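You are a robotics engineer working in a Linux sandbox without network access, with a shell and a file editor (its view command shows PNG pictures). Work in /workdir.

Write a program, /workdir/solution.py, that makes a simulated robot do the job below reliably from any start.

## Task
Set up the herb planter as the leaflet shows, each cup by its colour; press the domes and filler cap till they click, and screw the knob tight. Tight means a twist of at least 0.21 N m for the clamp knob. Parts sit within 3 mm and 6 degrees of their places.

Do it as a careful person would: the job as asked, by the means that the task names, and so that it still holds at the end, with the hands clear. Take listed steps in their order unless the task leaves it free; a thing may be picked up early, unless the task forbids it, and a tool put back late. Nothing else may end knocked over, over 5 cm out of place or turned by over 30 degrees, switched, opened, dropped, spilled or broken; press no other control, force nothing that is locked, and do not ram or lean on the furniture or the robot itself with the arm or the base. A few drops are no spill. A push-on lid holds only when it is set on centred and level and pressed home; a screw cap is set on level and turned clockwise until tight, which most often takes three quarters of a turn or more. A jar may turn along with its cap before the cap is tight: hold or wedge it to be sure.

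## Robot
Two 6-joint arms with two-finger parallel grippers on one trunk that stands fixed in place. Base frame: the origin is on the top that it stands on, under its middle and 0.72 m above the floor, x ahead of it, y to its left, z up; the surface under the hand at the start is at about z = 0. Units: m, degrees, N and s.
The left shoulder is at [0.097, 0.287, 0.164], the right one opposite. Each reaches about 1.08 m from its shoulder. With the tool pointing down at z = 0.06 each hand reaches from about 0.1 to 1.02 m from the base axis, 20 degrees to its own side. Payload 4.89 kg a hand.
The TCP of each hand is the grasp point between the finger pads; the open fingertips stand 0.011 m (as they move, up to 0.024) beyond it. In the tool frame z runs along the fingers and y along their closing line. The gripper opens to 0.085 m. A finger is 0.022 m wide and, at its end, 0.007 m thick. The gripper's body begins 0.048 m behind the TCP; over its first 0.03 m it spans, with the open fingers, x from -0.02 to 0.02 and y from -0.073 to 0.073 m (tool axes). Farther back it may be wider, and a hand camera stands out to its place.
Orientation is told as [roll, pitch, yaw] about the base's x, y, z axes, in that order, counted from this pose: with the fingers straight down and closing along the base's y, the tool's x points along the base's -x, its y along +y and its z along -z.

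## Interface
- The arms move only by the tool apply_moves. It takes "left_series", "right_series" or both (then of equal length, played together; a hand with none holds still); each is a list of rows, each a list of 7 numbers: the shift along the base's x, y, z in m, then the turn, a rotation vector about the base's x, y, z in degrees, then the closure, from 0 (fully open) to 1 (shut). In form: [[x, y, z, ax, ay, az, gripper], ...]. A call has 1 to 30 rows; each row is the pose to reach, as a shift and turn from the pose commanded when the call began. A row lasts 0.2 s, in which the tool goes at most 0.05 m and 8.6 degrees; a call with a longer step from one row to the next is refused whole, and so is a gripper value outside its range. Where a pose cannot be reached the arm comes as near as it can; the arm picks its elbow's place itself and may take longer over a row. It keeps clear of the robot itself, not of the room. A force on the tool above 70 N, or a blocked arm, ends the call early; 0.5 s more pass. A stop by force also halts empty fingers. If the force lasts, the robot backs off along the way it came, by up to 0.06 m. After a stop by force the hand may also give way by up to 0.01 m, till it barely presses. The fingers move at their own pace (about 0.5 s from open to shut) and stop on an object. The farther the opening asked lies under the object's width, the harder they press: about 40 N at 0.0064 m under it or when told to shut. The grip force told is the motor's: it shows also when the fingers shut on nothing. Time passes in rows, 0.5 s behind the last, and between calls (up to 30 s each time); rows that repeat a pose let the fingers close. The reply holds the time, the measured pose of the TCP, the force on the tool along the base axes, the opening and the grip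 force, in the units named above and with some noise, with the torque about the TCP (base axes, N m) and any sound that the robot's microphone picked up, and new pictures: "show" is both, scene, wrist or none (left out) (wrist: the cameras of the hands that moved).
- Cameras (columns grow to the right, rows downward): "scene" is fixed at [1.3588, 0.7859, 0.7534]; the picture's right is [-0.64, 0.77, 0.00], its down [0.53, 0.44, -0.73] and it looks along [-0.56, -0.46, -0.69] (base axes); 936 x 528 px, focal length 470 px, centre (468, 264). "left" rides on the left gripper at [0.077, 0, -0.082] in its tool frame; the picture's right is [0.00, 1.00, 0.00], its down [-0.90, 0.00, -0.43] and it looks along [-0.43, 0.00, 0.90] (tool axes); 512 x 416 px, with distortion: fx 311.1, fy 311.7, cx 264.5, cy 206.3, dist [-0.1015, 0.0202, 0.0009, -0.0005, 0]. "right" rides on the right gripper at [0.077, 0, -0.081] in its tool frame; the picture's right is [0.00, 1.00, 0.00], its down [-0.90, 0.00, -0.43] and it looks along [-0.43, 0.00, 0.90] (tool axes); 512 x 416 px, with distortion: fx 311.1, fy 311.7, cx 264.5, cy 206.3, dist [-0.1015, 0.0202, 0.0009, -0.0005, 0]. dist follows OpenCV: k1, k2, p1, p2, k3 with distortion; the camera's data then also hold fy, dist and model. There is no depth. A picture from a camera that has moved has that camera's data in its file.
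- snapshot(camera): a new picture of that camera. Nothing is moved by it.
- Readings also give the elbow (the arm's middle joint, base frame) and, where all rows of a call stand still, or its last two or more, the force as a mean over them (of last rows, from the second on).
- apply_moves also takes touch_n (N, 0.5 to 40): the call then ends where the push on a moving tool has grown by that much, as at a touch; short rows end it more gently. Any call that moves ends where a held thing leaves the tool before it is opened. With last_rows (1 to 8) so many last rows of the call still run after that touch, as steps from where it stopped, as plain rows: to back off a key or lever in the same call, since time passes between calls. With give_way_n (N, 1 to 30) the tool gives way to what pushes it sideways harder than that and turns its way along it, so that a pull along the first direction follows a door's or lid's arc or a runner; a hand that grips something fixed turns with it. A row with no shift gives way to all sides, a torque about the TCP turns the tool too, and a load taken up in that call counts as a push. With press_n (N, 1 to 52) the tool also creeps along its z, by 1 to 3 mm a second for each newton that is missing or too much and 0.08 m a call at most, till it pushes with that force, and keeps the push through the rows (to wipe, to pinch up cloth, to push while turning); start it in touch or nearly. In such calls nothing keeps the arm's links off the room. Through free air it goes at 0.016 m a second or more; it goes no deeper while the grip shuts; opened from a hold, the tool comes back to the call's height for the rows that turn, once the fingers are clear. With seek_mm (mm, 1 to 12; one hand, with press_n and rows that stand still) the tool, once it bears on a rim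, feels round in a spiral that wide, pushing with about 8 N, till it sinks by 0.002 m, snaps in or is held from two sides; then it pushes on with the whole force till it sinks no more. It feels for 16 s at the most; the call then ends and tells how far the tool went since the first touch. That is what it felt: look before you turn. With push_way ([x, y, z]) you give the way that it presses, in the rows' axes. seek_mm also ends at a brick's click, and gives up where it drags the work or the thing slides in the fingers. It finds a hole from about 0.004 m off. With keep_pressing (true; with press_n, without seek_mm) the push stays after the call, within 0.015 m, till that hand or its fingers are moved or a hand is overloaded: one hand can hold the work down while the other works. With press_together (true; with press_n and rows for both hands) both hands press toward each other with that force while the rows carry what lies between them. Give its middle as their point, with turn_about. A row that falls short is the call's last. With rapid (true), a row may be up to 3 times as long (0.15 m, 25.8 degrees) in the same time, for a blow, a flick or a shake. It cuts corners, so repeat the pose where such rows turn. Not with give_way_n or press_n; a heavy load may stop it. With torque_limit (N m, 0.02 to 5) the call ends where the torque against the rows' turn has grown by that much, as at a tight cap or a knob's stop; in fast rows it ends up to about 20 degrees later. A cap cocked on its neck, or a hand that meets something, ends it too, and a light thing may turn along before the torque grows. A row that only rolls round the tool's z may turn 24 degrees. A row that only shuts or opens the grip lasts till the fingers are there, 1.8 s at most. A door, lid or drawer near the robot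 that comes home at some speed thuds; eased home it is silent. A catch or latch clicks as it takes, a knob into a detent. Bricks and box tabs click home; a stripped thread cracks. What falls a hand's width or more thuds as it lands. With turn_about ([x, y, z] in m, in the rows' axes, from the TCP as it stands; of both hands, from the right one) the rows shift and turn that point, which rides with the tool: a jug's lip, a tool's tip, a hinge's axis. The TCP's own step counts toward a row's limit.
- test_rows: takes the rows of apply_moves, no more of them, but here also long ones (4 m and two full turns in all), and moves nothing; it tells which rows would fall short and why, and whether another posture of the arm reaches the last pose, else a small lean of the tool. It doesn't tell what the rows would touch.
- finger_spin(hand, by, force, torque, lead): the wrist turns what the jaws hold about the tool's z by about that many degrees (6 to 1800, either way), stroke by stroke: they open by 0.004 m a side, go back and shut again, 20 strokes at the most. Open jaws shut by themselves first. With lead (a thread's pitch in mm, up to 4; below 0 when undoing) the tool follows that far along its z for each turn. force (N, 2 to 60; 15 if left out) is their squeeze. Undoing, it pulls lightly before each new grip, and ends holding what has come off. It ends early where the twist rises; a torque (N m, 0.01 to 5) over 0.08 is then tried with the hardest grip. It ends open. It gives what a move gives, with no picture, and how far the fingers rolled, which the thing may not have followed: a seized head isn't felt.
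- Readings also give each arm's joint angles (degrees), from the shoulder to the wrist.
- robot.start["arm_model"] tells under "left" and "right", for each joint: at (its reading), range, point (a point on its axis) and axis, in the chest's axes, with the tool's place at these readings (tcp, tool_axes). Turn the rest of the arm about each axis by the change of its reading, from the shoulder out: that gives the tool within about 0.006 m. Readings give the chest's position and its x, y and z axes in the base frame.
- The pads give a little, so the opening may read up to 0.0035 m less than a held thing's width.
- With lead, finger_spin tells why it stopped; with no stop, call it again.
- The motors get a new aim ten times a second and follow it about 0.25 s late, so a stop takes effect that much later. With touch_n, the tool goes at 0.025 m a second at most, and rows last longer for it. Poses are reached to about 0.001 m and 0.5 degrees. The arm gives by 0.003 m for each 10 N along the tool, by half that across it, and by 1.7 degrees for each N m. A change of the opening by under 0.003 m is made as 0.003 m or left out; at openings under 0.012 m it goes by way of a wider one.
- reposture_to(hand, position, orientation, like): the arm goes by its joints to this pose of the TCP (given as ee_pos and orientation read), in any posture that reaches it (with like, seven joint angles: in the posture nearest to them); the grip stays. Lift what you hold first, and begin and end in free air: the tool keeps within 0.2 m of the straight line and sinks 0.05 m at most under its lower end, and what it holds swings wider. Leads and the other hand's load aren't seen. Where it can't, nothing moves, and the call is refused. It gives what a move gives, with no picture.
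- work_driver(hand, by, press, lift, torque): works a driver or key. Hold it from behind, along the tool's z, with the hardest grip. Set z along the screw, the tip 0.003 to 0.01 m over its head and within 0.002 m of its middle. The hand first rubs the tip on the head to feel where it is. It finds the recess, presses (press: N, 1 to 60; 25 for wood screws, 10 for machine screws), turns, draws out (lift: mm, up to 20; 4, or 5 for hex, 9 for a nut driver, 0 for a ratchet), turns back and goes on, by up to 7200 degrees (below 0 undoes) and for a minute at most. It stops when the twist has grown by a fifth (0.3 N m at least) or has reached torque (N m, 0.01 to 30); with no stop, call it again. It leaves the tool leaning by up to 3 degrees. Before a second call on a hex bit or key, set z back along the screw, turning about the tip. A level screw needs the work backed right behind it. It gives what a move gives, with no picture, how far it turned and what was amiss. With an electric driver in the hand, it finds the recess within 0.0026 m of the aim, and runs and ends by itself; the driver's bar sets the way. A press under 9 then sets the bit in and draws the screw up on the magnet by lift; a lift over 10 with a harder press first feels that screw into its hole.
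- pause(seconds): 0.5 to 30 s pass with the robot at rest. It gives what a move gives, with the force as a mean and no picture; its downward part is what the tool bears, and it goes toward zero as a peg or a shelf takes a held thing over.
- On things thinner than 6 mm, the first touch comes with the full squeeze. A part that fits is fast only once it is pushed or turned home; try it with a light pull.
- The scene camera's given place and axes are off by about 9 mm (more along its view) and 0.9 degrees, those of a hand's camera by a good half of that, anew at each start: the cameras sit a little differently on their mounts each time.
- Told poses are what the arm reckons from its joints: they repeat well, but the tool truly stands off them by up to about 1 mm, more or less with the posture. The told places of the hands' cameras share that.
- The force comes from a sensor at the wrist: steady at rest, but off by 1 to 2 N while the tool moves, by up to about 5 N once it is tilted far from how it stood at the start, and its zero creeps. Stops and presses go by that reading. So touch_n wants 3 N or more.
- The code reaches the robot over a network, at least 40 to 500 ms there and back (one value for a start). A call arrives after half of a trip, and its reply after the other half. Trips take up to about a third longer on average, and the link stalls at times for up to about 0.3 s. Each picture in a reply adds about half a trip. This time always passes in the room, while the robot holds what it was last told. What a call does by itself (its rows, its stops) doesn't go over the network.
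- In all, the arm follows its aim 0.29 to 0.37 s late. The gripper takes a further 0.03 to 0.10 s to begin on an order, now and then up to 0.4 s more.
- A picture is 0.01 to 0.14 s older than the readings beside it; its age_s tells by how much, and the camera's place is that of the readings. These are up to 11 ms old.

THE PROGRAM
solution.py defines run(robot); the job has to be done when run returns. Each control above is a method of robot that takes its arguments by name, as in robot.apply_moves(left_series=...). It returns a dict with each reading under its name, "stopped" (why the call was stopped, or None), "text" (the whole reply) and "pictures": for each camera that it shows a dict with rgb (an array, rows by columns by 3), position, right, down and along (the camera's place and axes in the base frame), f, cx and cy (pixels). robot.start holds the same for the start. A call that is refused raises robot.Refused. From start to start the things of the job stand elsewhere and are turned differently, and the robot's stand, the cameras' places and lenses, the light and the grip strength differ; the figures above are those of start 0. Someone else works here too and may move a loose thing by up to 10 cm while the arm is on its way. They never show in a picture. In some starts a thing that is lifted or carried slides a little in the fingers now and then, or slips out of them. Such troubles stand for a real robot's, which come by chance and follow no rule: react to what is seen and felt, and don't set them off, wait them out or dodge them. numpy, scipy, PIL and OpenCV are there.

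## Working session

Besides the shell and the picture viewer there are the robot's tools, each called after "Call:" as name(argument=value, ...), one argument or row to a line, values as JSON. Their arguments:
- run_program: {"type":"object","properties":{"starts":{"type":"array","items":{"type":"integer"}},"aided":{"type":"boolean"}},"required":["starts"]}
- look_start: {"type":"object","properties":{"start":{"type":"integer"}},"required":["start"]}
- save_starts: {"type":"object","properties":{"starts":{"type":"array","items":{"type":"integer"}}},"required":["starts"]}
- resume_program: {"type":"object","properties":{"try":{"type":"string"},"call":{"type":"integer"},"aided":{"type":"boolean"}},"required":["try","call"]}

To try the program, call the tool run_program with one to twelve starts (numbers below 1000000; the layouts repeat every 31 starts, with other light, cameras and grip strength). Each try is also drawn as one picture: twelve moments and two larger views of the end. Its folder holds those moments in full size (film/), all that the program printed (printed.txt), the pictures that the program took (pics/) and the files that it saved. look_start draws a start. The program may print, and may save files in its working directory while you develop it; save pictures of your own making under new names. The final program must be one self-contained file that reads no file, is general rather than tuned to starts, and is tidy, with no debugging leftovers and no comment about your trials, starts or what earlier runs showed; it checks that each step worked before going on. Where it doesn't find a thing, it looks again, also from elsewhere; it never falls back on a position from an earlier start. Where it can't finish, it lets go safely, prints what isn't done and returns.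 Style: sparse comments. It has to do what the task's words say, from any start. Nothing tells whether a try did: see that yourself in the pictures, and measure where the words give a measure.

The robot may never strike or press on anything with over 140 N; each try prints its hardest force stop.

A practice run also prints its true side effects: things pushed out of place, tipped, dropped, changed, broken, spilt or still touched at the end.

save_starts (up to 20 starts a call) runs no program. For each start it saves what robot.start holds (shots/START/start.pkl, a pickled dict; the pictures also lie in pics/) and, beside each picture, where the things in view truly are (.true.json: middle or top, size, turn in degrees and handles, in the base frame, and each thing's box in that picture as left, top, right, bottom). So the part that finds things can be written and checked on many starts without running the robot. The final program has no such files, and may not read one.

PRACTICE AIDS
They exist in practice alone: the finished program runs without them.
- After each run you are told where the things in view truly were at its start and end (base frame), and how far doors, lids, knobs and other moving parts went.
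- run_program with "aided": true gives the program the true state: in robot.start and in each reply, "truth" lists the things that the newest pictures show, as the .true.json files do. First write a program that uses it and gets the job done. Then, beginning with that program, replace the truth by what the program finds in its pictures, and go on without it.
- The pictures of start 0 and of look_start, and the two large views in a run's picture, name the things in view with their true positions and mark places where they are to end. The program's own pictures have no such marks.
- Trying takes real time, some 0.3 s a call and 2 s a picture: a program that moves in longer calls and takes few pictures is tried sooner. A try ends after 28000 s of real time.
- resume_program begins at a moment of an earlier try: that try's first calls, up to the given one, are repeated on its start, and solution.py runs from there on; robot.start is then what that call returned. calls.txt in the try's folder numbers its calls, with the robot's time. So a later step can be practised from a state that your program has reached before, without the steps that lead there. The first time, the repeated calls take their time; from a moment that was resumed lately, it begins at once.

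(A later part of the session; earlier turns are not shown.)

```bash
cd /workdir && cat src/h_plan.py
```

```text
# ---------------------------------------------------------------- planning

HOVER, LIFT, FAR = 0.08, 0.045, 0.05
PILLARS = Shape([lathe((70, 0), (70, 900), x=0, y=0)], step=900)


class Seat:
    """Where a part belongs, in the frame of the thing that takes it (lengths in mm).

    depth: how far it goes in; pitch: the most that the tool may lean on it; drop: how early it may be let go;
    push: the force that clicks it home; peek: from where over the rim it is aimed."""

    def __init__(self, part, host, place, depth, pitch=0, drop=0, push=0, peek=(0, 0, 25)):
        self.part, self.host, self.place, self.pitch, self.push = part, host, place, pitch, push
        self.depth, self.drop, self.peek = depth * MM, drop * MM, np.array(peek) * MM


class Grip:
    """A tool pose on a thing, with the thing's width there and the opening to come with."""

    def __init__(self, tool, point, width, opening, direct):
        self.tool, self.point, self.width, self.opening, self.direct = tool, point, width, opening, direct


def holds(kind):
    """Ways to hold a thing, in its own frame: places, axes, grip points, widths and how poor each is."""
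    rows = []
    for number, (point, width, bite, line) in enumerate(kind.grips):
        lines = circle(1000, 0, n=48) if line is None else np.array([line, -line])
        pitches = np.arange(-180, 180, 7.5)
        y = np.repeat(lines, len(pitches), 0)
        z = turn(y * np.tile(pitches, len(lines))[:, None]) @ (X if y[0, 2] else -Z)
        x, ones = np.cross(y, z), np.ones(len(y))
        for slide, depth, cost in ((0, bite, 0), (0, 3.5, 5), (5, 4, 8), (-5, 4, 8), (7, 2.5, 25), (-7, 2.5, 25)):
            p = (point + slide * x + depth * z) * MM - fingertip(width * MM) * z
            rows.append((p, np.stack([x, y, z], -1), np.outer(ones, point) * MM, ones * width * MM,
                         ones * (cost + 40 * (number > 0 and not kind.period))))
    return [np.concatenate(column) for column in zip(*rows)]


def stack(poses):
    return np.array([pose.p for pose in poses]), np.array([pose.R for pose in poses])


def degrees_of(cosine):
    return np.degrees(np.arccos(np.clip(cosine, -1, 1)))


class Planner:
    def __init__(self, world, arm):
        self.world, self.arm = world, arm
        self.own_base = Shape([lathe((85, 0), (85, 240), x=arm.base[0] / MM, y=arm.base[1] / MM)], step=900)

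    def gaps(self, centres, radii, skip=(), extra=()):
        """For each row of balls, the least gap to the table and the things, up to FAR."""
        radii = np.broadcast_to(radii, centres.shape[:-1])
        gap = np.minimum(centres[..., 2] - radii, FAR)
        bodies = [(t.kind.body, t.pose) for t in self.world.things if t not in skip]
        for body, pose in bodies + [(shape, Pose()) for shape in extra]:
            local = pose.local(centres)
            outside = np.maximum(np.abs(local - body.middle) - np.ptp(body.corners, axis=0) / 2, 0)
            bound = np.sqrt(np.sum(outside ** 2, -1)) - radii
            near = bound < gap
            if near.any():
                gap[near] = np.minimum(gap[near], np.maximum(bound[near], body.distance(local[near]) - radii[near]))
        return gap.min(-1)

    def room(self, p, R, width, skip=(), held=None):
        """The gap that arm, gripper and load keep in each of these tool poses; -1 where it is out of reach."""
        p, R = np.reshape(p, (-1, 3)), np.reshape(R, (-1, 3, 3))
        joints = self.arm.inverse(p, R)
        room, good = np.full(len(p), -1.0), np.flatnonzero(~np.isnan(joints[:, 0]))
        balls = gripper_balls(width)
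        if held:
            thing, hold = held
            skip = [*skip, thing]
            balls = np.vstack([balls, np.c_[hold(thing.shape.outline), np.zeros(len(thing.shape.outline))]])
        for rows in np.array_split(good, len(good) // 250 + 1) if len(good) else ():
            centres = np.einsum("nij,mj->nmi", R[rows], balls[:, :3]) + p[rows, None]
            _, _, links, radii = self.arm.forward(joints[rows])
            room[rows] = np.minimum(self.gaps(centres, balls[:, 3], skip, (PILLARS, self.own_base)),
                                    self.gaps(links, radii + 0.004, [held[0]] if held else ()))
        return room

    def room_along(self, p, R, ways, width, skip=()):
        """The least gap over shifted copies of tool poses."""
        return np.min([self.room(p + way, R, width, skip) for way in ways], 0)

    def goal(self, seat):
        """The pose of a part on its seat, also while what takes it isn't in place yet."""
        host = self.world.one(seat.host)
        if host.home or host.name == "tank":
            return host.pose @ seat.place
        return self.goal(next(other for other in SEATS if other.part == host.name)) @ seat.place

    def placing(self, thing, hold, width, seat, near):
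        """The best tool pose that puts a held thing on its seat, if there is one."""
        goal = self.goal(seat)
        p, R = stack([goal @ Pose(R=spin) @ hold.inv for spin in thing.kind.spins])
        ways = [Z * (seat.drop + rise) for rise in (0.003, seat.depth, seat.depth + HOVER)]
        room = self.room_along(p, R, ways, width + 0.01, [thing])
        twist = self.arm.inverse(p, R)[:, 5]
        cost = np.abs(twist - near[5]) / 20 + np.abs(twist) / 40 - np.minimum(room, 0.012) / MM
        best = np.argmin(np.where(room > 0, cost, np.inf))
        return Pose(p[best], R[best]) if room[best] > 0 else None

    def can_do(self, thing, seat):
        """Whether the thing can be picked up, and its seat be reached with the plainest hold."""
        point, width, bite, line = thing.kind.grips[0]
        hold = Pose(np.array(point) * MM + (fingertip(width * MM) - bite * MM) * Z, about_z(90) @ DOWN).inv
        near = np.zeros(6)
        return self.placing(thing, hold, width * MM, seat, near) is not None and self.grip(thing, seat, near) is not None

    def grip(self, thing, seat, near):
        """The best way to pick a thing up for its seat, from a hand that stands at the joint angles `near`."""
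        pose = thing.kind.plain(thing.pose)
        p, R, points, widths, cost = holds(thing.kind)
        pitch = degrees_of(-R[:, 2, 2])
        p, R = pose(p), pose.R @ R
        tilt, roll = degrees_of(-R[:, 2, 2]), np.abs(90 - degrees_of(R[:, 2, 1]))
        joints = self.arm.inverse(p, R)
        stages = (pitch > seat.pitch + 1).astype(int) + (pitch > 61) + (pitch > 136)
        cost = (cost + 100 * stages + 0.3 * tilt + np.maximum(tilt - 45, 0) + 0.8 * roll + 0.5 * pitch
                + np.abs(joints[:, 5] - near[5]) / 15 + np.maximum(np.abs(joints[:, 5]) - 150, 0) / 3
                + np.maximum(30 - joints[:, 2], 0))
        order = np.flatnonzero((tilt < 76) & ~np.isnan(cost))
        order = order[np.argsort(cost[order])]
        best = (np.inf, None)
        for batch in np.array_split(order, len(order) // 80 + 1):
            if not len(batch) or cost[batch[0]] > best[0]:
                break
            options = []
            for width, spare in [(width, spare) for width in np.unique(widths[batch]) for spare in (0.016, 0.008)]:
                rows, room = self.approachable(thing, p, R, batch[widths[batch] == width], width, width + spare)
                costs = cost[rows] + 8 * (spare < 0.01) + 2 * np.maximum(0.008 - room, 0) / MM
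                options += zip(costs, rows, [width + spare] * len(rows))
            for total, k, opening in sorted(options):
                if total >= best[0]:
                    break
                tool = Pose(p[k], R[k])
                direct = not stages[k] and self.placing(thing, tool.inv @ pose, widths[k], seat, joints[k]) is not None
                total += 100 * (not stages[k] and not direct)
                if total < best[0]:
                    best = total, Grip(tool, pose(points[k]), widths[k], opening, direct)
        return best[1]

    def approachable(self, thing, p, R, rows, width, opening):
        """Those rows of tool poses that the open hand can come to and the shut hand can lift from."""
        room = np.full(len(rows), FAR)
        for back, rise, size in ((0, 0, width), (0, 0, opening), (0.025, 0, opening), (0.05, 0, opening),
                                 (HOVER, 0, opening), (0, LIFT, width)):
            room = np.minimum(room, self.room(p[rows] - back * R[rows, :, 2] + rise * Z, R[rows], size, [thing]))
            rows, room = rows[room > 0.001], room[room > 0.001]
        balls = gripper_balls(opening)
        centres = thing.pose.local(np.einsum("nij,mj->nmi", R[rows], balls[:, :3]) + p[rows, None])
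        keep = (thing.shape.distance(centres) - balls[:, 3]).min(1, initial=1) > 0.001
        return rows[keep], room[keep]

    def resting_place(self, thing, hold, width, here):
        """A tool pose that sets a held thing down on free ground, as upright as the grip allows."""
        world, kind = self.world, thing.kind
        xy = grid(world.centre, 0.5, 0.025).reshape(-1, 2)
        reach, size = spread(xy, self.arm.base[:2]), 0.03 + kind.shape.size / 2
        xy = xy[(world.inset(xy) > size + 0.02) & (reach > 0.42) & (reach < 0.8)]
        ground = world.ground(xy, 0.02, [thing])
        rim = world.ground(xy[:, None] + circle(size / MM, 0, n=8)[:, :2], 0.02, [thing])
        balls = with_height(xy, ground)[:, None] + np.outer([size + 0.001, size + 0.06], Z)
        gaps = self.gaps(balls, np.array([size, size + 0.03]), [thing])
        cost = spread(xy, here.p[:2]) + 2 * np.abs(spread(xy, self.arm.base[:2]) - 0.68)
        cost[(gaps < 0) | (rim != ground[:, None]).any(1)] = np.inf
        upright = angle_between(hold.axis, -Z) < 62
        rests = kind.rests[:1] if upright and kind.rests[0][2, 2] > 0.9 else [r for r in kind.rests if abs(r[2, 2]) < 0.5]
        turns = np.array([about_z(yaw) @ rest @ spin for rest in rests or kind.rests for spin in kind.spins
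                          for yaw in (range(0, 360, 30) if kind.period or abs(rest[2, 2]) < 0.5 else [0])])
        tools = turns @ hold.R.T
        tilt = degrees_of(-tools[:, 2, 2])
        turns, tilt = turns[tilt < tilt.min() + 8], tilt[tilt < tilt.min() + 8]
        for k in np.argsort(cost)[:min(40, np.isfinite(cost).sum())]:
            p, R = stack([kind.lying(turned, *xy[k], ground[k]) @ hold.inv for turned in turns])
            room = self.room_along(p, R, [0.003 * Z, HOVER * Z, -HOVER * R[:, :, 2]], width + 0.012, [thing])
            outward = turns[:, :2, 2] @ unit(xy[k] - self.arm.base[:2])
            swing = np.abs(self.arm.inverse(p, R)[:, 5] - self.arm.inverse(here.p, here.R)[0, 5])
            poor = np.where(room > 0, tilt + 20 * outward + swing / 15 - np.minimum(room, 0.01) / MM, np.inf)
            if np.isfinite(poor.min()):
                return Pose(p[poor.argmin()], R[poor.argmin()])
        return None

    def viewpoint(self, point, distance, width, near, eyes=()):
        """A tool pose near the joint angles `near` from which the camera sees a point from a new side."""
        bearing = heading(point - self.arm.base)
        R = np.array([about_z(bearing) @ turn([0, -lean, 0]) @ about_z(spin) @ DOWN
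                      for lean in (0, 15, 30, 45, -15) for spin in range(0, 360, 20)])
        eye = point - distance * R @ CAMERA.axis
        p = eye - R @ CAMERA.p
        room = self.room(p, R, width)
        cost = np.abs(self.arm.inverse(p, R) - near).max(1) + degrees_of((eye - point)[:, 2] / distance)
        cost += 2 * np.maximum(0.04 - room, 0) / MM
        cost += 300 * (self.gaps(np.linspace(point + 0.16 * (eye - point), eye, 25, axis=1), 0.0) < 0.004)
        for other in eyes:
            cost += 8 * np.maximum(25 - degrees_of((eye - point) @ unit(other - point) / distance), 0)
        best = np.argmin(np.where(room > 0.012, cost, np.inf))
        return Pose(p[best], R[best]) if room[best] > 0.012 else None

    def leaflet_grips(self):
        """Tool poses that pinch the middle of the leaflet's top edge, in the leaflet's frame."""
        z = unit([0, -140, -267.5])
        p = np.array([0, 141.5, 267.5]) * MM + (0.024 - fingertip(0)) * z
        return [Pose(p, np.c_[x, np.cross(z, x), z]) for x in (X, -X)]

    def leaflet_fits(self, leaflet, pose):
        """Whether the leaflet would stand on the table there, touching nothing."""
        points = pose(LEAFLET.points)
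        others = [t for t in self.world.things if t is not leaflet]
        gaps = [t.shape.distance(t.pose.local(points)).min() for t in others]
        gaps += [LEAFLET.distance(pose.local(t.pose(t.shape.outline))).min() for t in others]
        gaps += [shape.distance(points).min() - 0.02 for shape in (PILLARS, self.own_base)]
        return min(gaps) > 0.002 and self.world.inset(pose([0, 0.09, 0])) > 0

    def path(self, start, goal, width, held=None):
        """Poses from start to goal: the joints' own way, each pose raised as far as the things need."""
        ends = self.arm.inverse(*stack([start, goal]))
        if np.isnan(ends).any():
            return None
        p, R, _, _ = self.arm.forward(np.linspace(*ends, 60))
        turns = Rotation.from_matrix(R[1:] @ R[:-1].swapaxes(1, 2)).magnitude()
        way = np.r_[0, np.cumsum(np.maximum(spread(p[1:], p[:-1]) / 0.025, turns / 0.13) + 1e-6)]
        shares = np.interp(np.linspace(0, way[-1], int(way[-1]) + 2), way, np.linspace(0, 1, 60))
        p, R, _, _ = self.arm.forward(ends[0] + np.outer(shares, ends[1] - ends[0]))
        levels = np.unique(np.r_[np.arange(0.06, 0.47, 0.02), start.p[2], goal.p[2]])
        places = with_height(np.repeat(p[:, None, :2], len(levels), 1), levels)
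        room = self.room(places, np.repeat(R, len(levels), 0), width, held=held).reshape(len(p), -1)
        toll = 1 + (10 * levels if held else 0) + (np.maximum(FAR * (0.6 if held else 1) - room, 0) / 0.005) ** 2
        toll[room < 0.002] = np.inf
        first, last = np.searchsorted(levels, [start.p[2], goal.p[2]])
        for column, level in ((0, first), (-1, last)):
            if room[column, level] > -1:
                tight = np.isinf(toll[column]) & (room[column] > -1) & (np.abs(levels - levels[level] - 0.02) < 0.021)
                toll[column, tight] = 200
        cells = cheapest(toll, levels, (0, first), (len(p) - 1, last))
        return cells and [Pose(places[cell], R[cell[0]]) for cell in cells[1:-1]] + [goal]


def cheapest(toll, levels, start, goal):
    """The cheapest way through a table of columns and levels."""
    queue, came = [(0.0, start, None)], {}
    while queue:
        total, cell, before = heapq.heappop(queue)
        if cell in came:
            continue
        came[cell] = before
        if cell == goal:
            cells = [cell]
            while came[cells[-1]]:
                cells.append(came[cells[-1]])
            return cells[::-1]
        for across, up in ((1, 0), (1, 1), (1, -1), (0, 1), (0, -1)):
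            column, level = cell[0] + across, cell[1] + up
            if column < len(toll) and 0 <= level < len(levels) and np.isfinite(toll[column, level]):
                length = np.hypot(across, (levels[level] - levels[cell[1]]) / 0.02)
                heapq.heappush(queue, (total + length * toll[column, level], (column, level), cell))
    return None
```

```bash
cd /workdir && cat src/i_job.py; cat devrun.py
```

```text
# ---------------------------------------------------------------- the job

CUP_LEVEL = DECK_THICK - 40.3
SEATS = [Seat("pump", "tank", at(*PUMP_SEAT), 11, peek=(0, 0, 80)),
         Seat("deck", "tank", at(0, 0, DECK_SEAT), 6, peek=(0, 0, 120)),
         *[Seat(colour, "deck", at(*hole, CUP_LEVEL), 40.3, 16, 4) for colour, hole in CUP_HOLES.items()],
         *[Seat("pellet", "deck", at(*hole, CUP_LEVEL + 6.5), 50, 46, 12) for hole in CUP_HOLES.values()],
         *[Seat("dome", "deck", at(*hole, CUP_LEVEL + 49.5), 20, push=40) for hole in CUP_HOLES.values()],
         Seat("stick", "deck", at(*STICK_HOLE, DECK_THICK - 49.7), 49.7, 53, 8),
         Seat("cap", "deck", at(*FILLER_HOLE, DECK_THICK - 9.6), 9.6, push=40),
         Seat("post", "tank", at(*SOCKET), 56), Seat("lamp", "post", at(0, 0, 170), 30, peek=(0, -45, 20)),
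         Seat("knob", "post", at(0, 0, 188), 12)]
# Bearing and radius from the shoulder, the hand's spin and its outward lean.
SURVEY = [(10, 0.58, 0, 0), (33, 0.72, 0, 0), (12, 0.76, 55, 0), (28, 0.82, 150, -25), (8, 0.86, 155, -25),
          (4, 0.70, 160, 15), (-14, 0.76, 105, 0), (-18, 0.58, 150, 20), (-45, 0.62, 120, 0), (-72, 0.45, 60, -10),
          (-52, 0.38, -20, -15), (-26, 0.50, 0, -15), (-12, 0.58, -70, -10), (-2, 0.78, -10, 0)]
TOUCH = 5


class Mishap(Exception):
    """A step went wrong in a way that another try may mend."""


class Job:
    def __init__(self, robot):
        self.robot, self.hand = robot, Hand(robot, "left")
        self.world = World(self.hand.arm.base)
        self.planner = Planner(self.world, self.hand.arm)
        self.mount = self.grey = self.leaflet_place = None
        self.held = self.grip = None

    # ------------------------------------------------------------ moving

    def move(self, poses, touch=None, **options):
        """Plays poses; tells whether a touch ended them, and raises if anything else did."""
        stopped = self.hand.follow(poses, **options, **({"touch_n": touch} if touch else {}))
        if stopped: note("stopped", stopped[:110] if "as much as was asked" not in stopped else "touch")  # dev
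        if self.held and self.hand.width < 0.55 * self.grip.width:
            thing, self.held = self.held[0], None
            thing.pose = self.hand.pose @ Pose(-thing.shape.middle)
            thing.score = 0
            raise Mishap(f"the {thing.name} slipped out")
        if stopped and not (touch and "as much as was asked" in stopped):
            raise Mishap("the hand was stopped")
        return bool(stopped)

    def line(self, goal, step=0.02, rest=0, **options):
        return self.move(between(self.hand.pose, goal, step) + [goal] * rest, **options)

    def settle(self, goal, point=(0, 0, 0), within=0.4 * MM):
        """Corrects the pose till a point that rides with the tool is where it should be."""
        for _ in range(4):
            self.line(goal, rest=1)
            here = self.hand.pose
            if spread(here(point), goal(point)) < within and np.linalg.norm(turn_of(here.R @ goal.R.T)) < 0.5:
                break

    def travel(self, goal):
        start, width = self.hand.pose, self.grip.width if self.held else self.hand.aperture
        poses = self.planner.path(start, goal, width, self.held)
        for bearing, radius in ((0, 0.7), (-15, 0.65), (-35, 0.55), (10, 0.7)):
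            if poses is None:
                via = Pose(self.world.base * [1, 1, 0] + about_z(bearing) @ [radius, 0, 0.34], DOWN)
                via.R = about_z(bearing + wrap(start.toward(goal, 0.5).yaw - 180 - bearing).clip(-150, 150)) @ DOWN
                legs = [self.planner.path(a, b, width, self.held) for a, b in ((start, via), (via, goal))]
                poses = legs[0] + legs[1] if all(legs) else None
                note("via", bearing, poses is not None)  # dev
        if poses is None:
            raise Mishap("no way")
        self.move(poses + [goal])

    # ------------------------------------------------------------ looking

    def picture(self):
        view = View(self.robot.snapshot(camera="left")["pictures"]["left"], self.mount, self.grey)
        view.cover(fingers(self.hand.width).silhouette(view, self.hand.pose), 4)
        return view

    def look(self):
        view = self.picture()
        self.world.hide_leaflet(view)
        return view

    def go_to_see(self, point, distance, views=(), near=None, eyes=()):
        eyes = [view.pose.p for view in views] + list(eyes)
        near = self.hand.joints if near is None else near
        for share in (1, 1.2, 0.85, 1.45):
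            pose = self.planner.viewpoint(point, share * distance, self.hand.aperture, near, eyes)
            if pose:
                return self.travel(pose)
        raise Mishap("no way")

    def survey_poses(self):
        for bearing, radius, spin, lean in SURVEY:
            place = about_z(bearing) @ [radius, 0, 0.34 if radius < 0.7 else 0.31]
            yield Pose(self.world.base * [1, 1, 0] + place, about_z(bearing + spin) @ turn([0, -lean, 0]) @ DOWN)

    def survey(self):
        """Clears the right arm away, looks over the whole table, calibrates the camera and finds everything."""
        hand, right, world = self.hand, Hand(self.robot, "right"), self.world
        self.line(Pose([*hand.pose.p[:2], 0.36], hand.pose.R), 0.04)
        raised = right.pose.shifted(0.05 * Z)
        right.follow(between(right.pose, raised) + between(raised, Pose(right.arm.base + [0.29, 0.02, 0.24], DOWN)))
        shots = []
        for goal in self.survey_poses():
            ends = hand.joints, hand.arm.inverse(goal.p, goal.R)[0]
            p, R, _, _ = hand.arm.forward(np.linspace(*ends, int(len(between(hand.pose, goal)) * 1.15) + 2))
            self.move([Pose(*pose) for pose in zip(p[1:], R[1:])] + [goal])
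            shots.append((self.robot.snapshot(camera="left")["pictures"]["left"], hand.pose))

        def seen():
            views = [View(picture, self.mount, self.grey) for picture, _ in shots]
            for view, (_, pose) in zip(views, shots):
                view.cover(fingers(FULL_OPENING).silhouette(view, pose), 4 if self.mount else 30)
            return views

        self.mount = calibrate(seen())
        self.grey = table_grey(seen())
        views = seen()
        world.map_table(views)
        world.complete(views, ["tank", "tray"])
        correction = Pose(world.height_error(views) * CAMERA.R[2])
        self.mount = self.mount @ correction
        for view in views:
            view.pose = view.pose @ correction
        world.things = [world.refine(thing.kind, thing.pose, views, [thing]) for thing in world.things]
        world.complete(views, KINDS)
        note("mount", self.mount.p / MM, [(t.name, round(float(t.score), 2)) for t in world.things if t.score < 0.5], len(world.things))  # dev

    def look_for(self, name, around=None):
        """Searches for a missing thing: first about a place, then over the whole table."""
        world, kind, views = self.world, KINDS[name], []
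        if around is not None:
            point = with_height(around[:2], world.ground(around[:2]))
            for _ in range(3):
                self.go_to_see(point, 0.4, views)
                views.append(self.look())
            found = name == "post" and world.post_in_holder(views) or world.search(kind, views, point, 0.3)
            note("look_for", name, [(t.middle, t.score) for t in found])  # dev
            if found and found[0].score > 0.42:
                world.things += found
                return
        for goal in self.survey_poses():
            if self.planner.room(goal.p, goal.R, self.hand.aperture) > 0.01:
                self.travel(goal)
                views.append(self.look())
        self.check_large(views, world.centre, 1)
        for thing in [t for t in world.things if t.kind.grips and not t.home]:
            if not world.track(thing, views):
                world.things.remove(thing)
        world.complete(views, KINDS)

    def check_large(self, views, point, radius):
        """Follows the tank and the stand, should they have been moved."""
        for thing in self.world.all("tank") + [t for t in self.world.all("post") if not t.home]:
            if thing.shape.distance(thing.pose.local(point)) < radius and self.world.well_seen(thing, views):
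                self.world.track(thing, views)

    def check_planter(self):
        """Finds the tank anew from two sides."""
        tank, views = self.world.one("tank"), []
        for _ in range(2):
            self.go_to_see(tank.middle + 0.03 * Z, 0.4, views)
            views.append(self.look())
        self.world.track(tank, views)

    # ------------------------------------------------------------ picking up

    def choose(self, seat):
        """The loose part of this kind that is nearest to the arm."""
        loose = [thing for thing in self.world.all(seat.part) if not thing.home]
        for thing in loose:
            if thing.score == 0:
                self.world.things.remove(thing)
                self.look_for(thing.name, thing.middle)
                return self.choose(seat)
        if not loose:
            self.look_for(seat.part)
            loose = [thing for thing in self.world.all(seat.part) if not thing.home]
        if not loose or not self.world.one(seat.host):
            raise Mishap(f"the {seat.part} or the {seat.host} isn't to be seen")
        return min(loose, key=lambda thing: spread(thing.middle, self.world.base))

    def sight(self, thing, views):
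        """Takes another picture of a thing and fits it anew; returns the pictures that still hold."""
        before, views = thing.middle, views[-2:] + [self.look()]
        if not self.world.track(thing, views):
            thing.score = 0
            raise Mishap(f"the {thing.name} is gone")
        note("sight", thing.name, (thing.middle - before) / MM, f"tilt {thing.pose.tilt:.0f} score {thing.score:.2f}")  # dev
        return views if np.linalg.norm(thing.middle - before) < 0.012 else views[-1:]

    def pick(self, thing, seat):
        hand, planner = self.hand, self.planner
        grip = planner.grip(thing, seat, hand.joints)
        hover = grip and grip.tool @ Pose(-HOVER * Z)
        hand.aim_at(FULL_OPENING)
        hint = {"near": hand.arm.inverse(hover.p, hover.R)[0], "eyes": [hover(CAMERA.p)]} if grip else {}
        self.go_to_see(thing.middle, 0.3, **hint)
        views = self.sight(thing, [])
        self.check_large(views, thing.middle, 0.2)
        for _ in range(4):
            if not planner.can_do(thing, seat):
                raise Mishap("no way")
            grip = planner.grip(thing, seat, hand.joints)
            hover = grip.tool @ Pose(-HOVER * Z)
            if len(views) > 1 and np.linalg.norm(hover.p - hand.pose.p) < 0.03 and len(between(hand.pose, hover)) < 5:
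                break
            hand.aim_at(max(grip.opening, 0.06))
            self.travel(hover)
            views = self.sight(thing, views)
        else:
            raise Mishap(f"the {thing.name} can't be made out")
        hand.aim_at(grip.opening)
        self.settle(hover, within=0.8 * MM)
        if self.line(grip.tool, 0.01, touch=TOUCH):
            if np.linalg.norm(hand.pose.p - grip.tool.p) > 0.004:
                raise Mishap(f"something is in the way of the {thing.name}")
        if np.linalg.norm(hand.pose.p - grip.tool.p) > 0.0012:
            self.line(grip.tool, rest=1, touch=TOUCH)
        hand.open_to(0)
        note("grip", thing.name, f"tilt {angle_between(grip.tool.axis, -Z):.0f} direct {grip.direct} w {hand.width / MM:.1f}/{grip.width / MM:.1f}", (hand.pose.p - grip.tool.p) / MM, hand.read("force"))  # dev
        if not -0.006 < hand.width - grip.width < 0.004:
            raise Mishap(f"the {thing.name} isn't gripped well")
        self.grip, self.held = grip, (thing, grip.tool.inv @ thing.kind.plain(thing.pose))
        slid = hand.pose.local(grip.tool.p) * [1, 0, 1]
        self.held = thing, Pose(slid) @ self.held[1]
        self.line(hand.pose.shifted(LIFT * Z), 0.012)

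    def check_hold(self, view):
        """Measures how the held thing sits in the fingers."""
        (thing, hold), tool = self.held, self.hand.pose
        pivot, spin = tool(self.grip.tool.local(self.grip.point)), 0.5
        tint = None if thing.name == "post" else thing.kind.tint
        fits = [fit([view], thing.shape, tool @ hold, slack, reaches, tint, axes=tool.R, pivot=pivot)
                for slack, reaches in (([0.7, 0.5, 0.5, 0.4, 1.5, spin], (5, 4, 3, 2, 2)),
                                       ([4, 1, 4, 1, 9, spin], (20, 14, 9, 6, 4, 3, 2)))]
        for pose, score in fits:  # dev
            note("hold", thing.name, ((tool.inv @ pose).p - hold.p) / MM, turn_of((tool.inv @ pose).R @ hold.R.T), f"{score:.2f}")  # dev
        pose, score = fits[int(fits[1][1] > fits[0][1] + 0.06)]
        self.held = thing, tool.inv @ pose
        thing.pose = pose
        return score

    # ------------------------------------------------------------ putting down

    def release(self):
        thing, hold = self.held
        thing.pose, self.held = self.hand.pose @ hold, None
        self.hand.open_to(self.grip.width + 0.009)
        here = self.hand.pose
        ways = [0.06 * unit(Z - share * here.axis) for share in (9, 1, 0)]
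        rooms = [self.planner.room(here.p + way, here.R, self.hand.aperture)[0] for way in ways]
        self.line(here.shifted(ways[int(np.argmax(np.minimum(rooms, 0.002)))]), 0.012)

    def set_aside(self):
        """Sets the held thing down where it can be taken better."""
        thing, hold = self.held
        tool = self.planner.resting_place(thing, hold, self.grip.width, self.hand.pose)
        if tool is None:
            raise Mishap("no way")
        self.travel(tool.shifted(0.04 * Z))
        goal = tool @ hold
        self.check_hold(self.look())
        tool = Pose(R=align(thing.pose.axis, goal.axis)) @ Pose(R=self.hand.pose.R)
        tool.p = goal.p - tool.R @ self.held[1].p
        self.line(tool.shifted(0.03 * Z))
        self.line(tool.shifted(-0.008 * Z), 0.005, touch=TOUCH - 1)
        note("aside", thing.name, goal.p, f"tilt {goal.tilt:.0f} tool {angle_between(tool.axis, -Z):.0f}", (self.hand.pose.p - tool.p) / MM)  # dev
        self.release()

    def aimed(self, seat):
        """The tool pose nearest to the present one that has the held part on its seat."""
        (thing, hold), goal = self.held, self.planner.goal(seat)
        now = self.hand.pose @ hold
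        if thing.kind.period:
            R = max((goal.R @ spin for spin in thing.kind.spins), key=lambda R: np.trace(R.T @ now.R))
        else:
            R = align(now.axis, goal.axis) @ now.R
        return Pose(goal.p, R) @ hold.inv

    def height_left(self, seat):
        return (self.hand.pose @ self.held[1]).p[2] - self.planner.goal(seat).p[2]

    def aim(self, seat):
        """Fits the held part and what takes it in one picture."""
        view, host = self.look(), self.world.one(seat.host)
        self.check_hold(view)
        before = host.pose  # dev
        score = self.world.fix_host(host, [view])
        note("host", host.name, (self.planner.goal(seat).p - (before @ seat.place).p) / MM, f"{host.pose.yaw - before.yaw:.2f} {score:.2f}")  # dev
        return score > 0.25

    def insert(self, seat):
        thing, hold = self.held
        tool = self.planner.placing(thing, hold, self.grip.width, seat, self.hand.joints)
        if tool is None:
            return self.set_aside()
        self.travel(tool.shifted(seat.depth * Z + self.planner.goal(seat).R @ seat.peek))
        if not self.aim(seat):
            self.line(self.hand.pose.shifted(0.06 * Z))
            self.world.track(self.world.one("tank"), [self.look()])
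            raise Mishap("the planter isn't where it was")
        self.line(self.aimed(seat).shifted((seat.depth + 0.02) * Z))
        if not seat.pitch and not seat.push:
            self.line(self.aimed(seat).shifted((seat.depth + 0.006) * Z), 0.005, rest=1, touch=TOUCH)
            self.aim(seat)
        tool = self.aimed(seat)
        self.settle(tool.shifted((seat.depth + 0.004) * Z), self.held[1].p)
        tool.p[:2] = self.hand.pose.p[:2]
        self.line(Pose(tool.p - 0.005 * Z, self.hand.pose.R), 0.005, touch=TOUCH)
        note("down", thing.name, f"left {self.height_left(seat) / MM:.1f}", ((self.hand.pose @ self.held[1]).p - self.planner.goal(seat).p)[:2] / MM, self.hand.read("force"))  # dev
        if thing.name == "knob":
            self.screw(seat)
        elif seat.push:
            self.click(seat)
        elif self.height_left(seat) > seat.drop + 0.003:
            self.move([self.hand.pose] * 3, press_n=10, seek_mm=4, push_way=[0, 0, -1])
            note("seek", f"left {self.height_left(seat) / MM:.1f}", ((self.hand.pose @ self.held[1]).p - self.planner.goal(seat).p)[:2] / MM, self.hand.said)  # dev
            if self.height_left(seat) > seat.drop + 0.003:
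                raise Mishap(f"the {thing.name} doesn't go in")
        if self.held:
            self.release()
        self.confirm(thing, seat)

    def click(self, seat):
        for force in (0.7 * seat.push, seat.push, 50):
            self.move([self.hand.pose] * 8, press_n=force)
            note("press", force, f"left {self.height_left(seat) / MM:.1f}", self.hand.said, self.hand.read("force"))  # dev
            if "snap" in self.hand.said or "click" in self.hand.said:
                return
        raise Mishap(f"the {seat.part} doesn't click")

    def screw(self, seat):
        for _ in range(4):
            self.hand.call("finger_spin", hand="left", by=1080, force=20, torque=0.3, lead=1.0)
            note("spin", f"left {self.height_left(seat) / MM:.1f}", self.hand.said, self.hand.width)  # dev
            if self.hand.reading["stopped"]:
                break

    def confirm(self, thing, seat):
        """Checks in a picture that a part has stayed on its seat."""
        goal, view = self.planner.goal(seat), self.look()
        R = max((goal.R @ spin for spin in thing.kind.spins), key=lambda R: np.trace(R.T @ thing.pose.R))
        thing.pose = Pose(goal.p, R)
        blockers = self.world.blockers(thing.middle, thing.shape.radius, [view], [thing])
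        pose, score = fit([view], thing.shape, thing.pose, [1.5, 1.5, 1.5, 2, 2, 2 * bool(thing.kind.period)], (6, 4, 3, 2, 2), None, blockers)
        note("confirm", thing.name, (pose(thing.shape.middle) - thing.middle) / MM, f"tilt {pose.tilt:.1f} yaw {wrap(pose.yaw - thing.pose.yaw):.1f} {score:.2f}")  # dev
        thing.home = True

    # ------------------------------------------------------------ the leaflet

    def shift_leaflet(self, leaflet, goal):
        """Pinches the leaflet's top edge and carries it, just off the table, to a pose."""
        hand, planner = self.hand, self.planner

        def room(pose, grip):
            tool, kept, leaflet.pose = pose @ grip, leaflet.pose, pose
            gap = planner.room_along(tool.p, tool.R, [0 * Z, -HOVER * tool.axis], 0.035, [leaflet])[0]
            leaflet.pose = kept
            return gap

        grip = max(planner.leaflet_grips(), key=lambda g: min(room(leaflet.pose, g), room(goal, g)))
        if min(room(leaflet.pose, grip), room(goal, grip)) < 0:
            raise Mishap("the leaflet is out of reach")
        self.see_leaflet(leaflet)
        hand.aim_at(0.035)
        self.travel(leaflet.pose @ grip @ Pose(-HOVER * Z))
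        if self.line(leaflet.pose @ grip, 0.01, touch=3):
            raise Mishap("the leaflet isn't where it was seen")
        hand.open_to(0)
        note("leaflet grip", hand.width, hand.read("force"), hand.read("moment"))  # dev
        if hand.width > 0.001:
            motion = goal @ leaflet.pose.inv
            start = hand.pose
            end, up = motion @ start, 0.006 * Z
            self.move(between(start, start.shifted(up)) + between(start.shifted(up), end.shifted(up), 0.008))
            note("leaflet carried", hand.width, hand.read("force"), hand.read("moment"))  # dev
            self.line(end, rest=1)
            leaflet.pose = goal
        hand.open_to(0.035)
        self.line(hand.pose @ Pose(-HOVER * Z), 0.012)
        self.see_leaflet(leaflet)

    def see_leaflet(self, leaflet):
        views = []
        self.hand.aim_at(FULL_OPENING)
        for _ in range(2):
            self.go_to_see(leaflet.pose([0, 0.03, 0.14]), 0.38, views)
            views.append(self.picture())
        before = leaflet.pose  # dev
        found = self.world.track(leaflet, views)
        note("leaflet", found, (leaflet.pose.p - before.p) / MM, leaflet.pose.yaw - before.yaw, leaflet.score)  # dev

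    def make_way(self, seat):
        """Moves the leaflet as little as lets the arm reach the parts that it bars."""
        world, planner, leaflet = self.world, self.planner, self.world.one("leaflet")
        if leaflet is None:
            return
        start = leaflet.pose
        seats = {s.part: s for s in SEATS[SEATS.index(seat):][::-1] if s.host != "post"}
        jobs = [(t, seats[t.name]) for t in world.things if t.name in seats and not t.home]
        barred = [job for job in jobs if not planner.can_do(*job)]
        leaflet.pose = start.shifted(Z)
        barred = [job for job in barred if planner.can_do(*job)]
        best = (-1, None)
        for way in [far * unit(d) for far in (0.02, 0.05, 0.08, 0.11, 0.14, 0.18) for d in (Y, Y + X, Y - X)]:
            leaflet.pose, goal = start @ Pose(way), start @ Pose(way + 0.02 * unit(way))
            if planner.leaflet_fits(leaflet, goal):
                freed = sum(planner.can_do(*job) for job in barred)
                best = max(best, (freed, goal), key=lambda b: b[0])
                if freed == len(barred):
                    break
        leaflet.pose = start
        note("make_way", [t.name for t, _ in barred], best[0], best[1] and start.local(best[1].p))  # dev
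        if best[1]:
            self.leaflet_place = self.leaflet_place or start
            self.shift_leaflet(leaflet, best[1])

    def restore_leaflet(self):
        leaflet = self.world.one("leaflet")
        for _ in range(3):
            if not self.leaflet_place or spread(leaflet.middle, self.leaflet_place(LEAFLET.middle)) < 0.012:
                return
            goals = [self.leaflet_place.toward(leaflet.pose, share) for share in np.arange(0, 1, 0.05)]
            goal = next((pose for pose in goals if self.planner.leaflet_fits(leaflet, pose)), None)
            if goal:
                self.shift_leaflet(leaflet, goal)

    # ------------------------------------------------------------ the steps

    def back_off(self):
        """Lifts the hand out of whatever it has met."""
        if not self.held and self.hand.closure == 1:
            self.hand.open_to(min(self.hand.width + 0.016, FULL_OPENING))
        here = self.hand.pose
        ways = [0.05 * Z, -0.05 * here.axis] if self.held else [-0.05 * here.axis, 0.05 * Z]
        for way in ways:
            if not np.isnan(self.hand.arm.inverse(here.p + way, here.R)).any():
                return self.line(here.shifted(way), 0.012)

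    def do(self, seat):
        """Brings one part home; tells whether that worked."""
        before, failures = sum(thing.home for thing in self.world.things), 0
        for _ in range(14):
            try:
                if not self.held:
                    self.pick(self.choose(seat), seat)
                if self.grip.direct and failures < 3:
                    self.insert(seat)
                else:
                    failures = 0
                    self.set_aside()
            except Mishap as mishap:
                note("MISHAP", mishap)  # dev
                failures += bool(self.held)
                try:
                    self.back_off()
                    if str(mishap) == "no way" and not self.held:
                        self.make_way(seat)
                except Mishap as other:
                    note("MISHAP2", other)  # dev
            if sum(thing.home for thing in self.world.things) > before:
                return True
        return False


def run(robot):
    job = Job(robot)
    job.survey()
    left = list(SEATS)
    while left and job.do(left[0]):
        left.pop(0)
    job.restore_leaflet()
    print("Not done: " + ", ".join(seat.part for seat in left) if left else "Done.")


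import os, pickle, sys, time, traceback
np.set_printoptions(precision=1, suppress=True, linewidth=200)
JOB, LOG = None, open("log.txt", "a")
class Counted:
    def __init__(self, robot, n=0): self._r, self.n, self.t, self.last = robot, n, 0, None
    def __getattr__(self, name):
        f = getattr(self._r, name)
        if name in ("start", "Refused") or not callable(f): return f
        def g(**k):
            r = f(**k); self.n += 1; self.t = r.get("time_s", self.t)
            if name == "snapshot": self.last = r["pictures"][k["camera"]]
            if name == "snapshot" and JOB:
                os.makedirs("looks", exist_ok=True)
                pickle.dump(dict(pic=self.last, ee=JOB.hand.pose.p, R=JOB.hand.pose.R, w=JOB.hand.width, state=state(JOB)), open(f"looks/{self.n:03d}.pkl", "wb"))
            heard = [l for l in r.get("text", "").splitlines() if l.startswith("heard")]
            if heard: note(*heard)
            return r
        return g
def note(*a):
    print(f"{JOB.robot.n} {JOB.robot.t:.0f}s" if JOB else "", *a, flush=True, file=LOG)
def pr(p): return p and (p.p, p.R)
def state(j):
    return dict(n=j.robot.n, mount=pr(j.mount), grey=j.grey, edges=j.world.edges, leaf=pr(j.leaflet_place), closure=j.hand.closure,
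                things=[(t.name, t.pose.p, t.pose.R, t.score, t.home) for t in j.world.things], held=j.held and (j.world.things.index(j.held[0]), pr(j.held[1])))
def restore(j, s):
    j.mount, j.grey, j.world.edges, j.leaflet_place, j.hand.closure = Pose(*s["mount"]), s["grey"], s["edges"], s["leaf"] and Pose(*s["leaf"]), s["closure"]
    j.world.things = []
    for n, p, R, sc, home in s["things"]:
        t = Thing(KINDS[n], Pose(p, R), sc); t.home = home; j.world.things.append(t)
real_run, real_init, real_do, real_survey = run, Job.__init__, Job.do, Job.survey
RESUME = None
def run(robot):
    global RESUME
    if robot.start.get("time_s", 0) > 1:
        RESUME = pickle.load(open(open("/workdir/resume.txt").read().strip(), "rb"))
        robot.start.setdefault("arm_model", pickle.load(open("/workdir/arm_model.pkl", "rb")))
    def init(self, r):
        global JOB
        real_init(self, r); JOB = self
    def do(self, seat):
        k = SEATS.index(seat)
        if RESUME and k < RESUME["k"]: return True
        pickle.dump(dict(state(self), k=k), open(f"state{k}.pkl", "wb")); note("==== STEP", k, seat.part, f"cpu {time.process_time():.0f}")
        return real_do(self, seat)
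    Job.__init__, Job.do = init, do
    if RESUME: Job.survey = lambda self: restore(self, RESUME)
    try:
        real_run(Counted(robot, RESUME["n"] if RESUME else 0))
    except Exception:
        traceback.print_exc(file=LOG); print("CRASH")
    note("END", f"cpu {time.process_time():.0f}")
```

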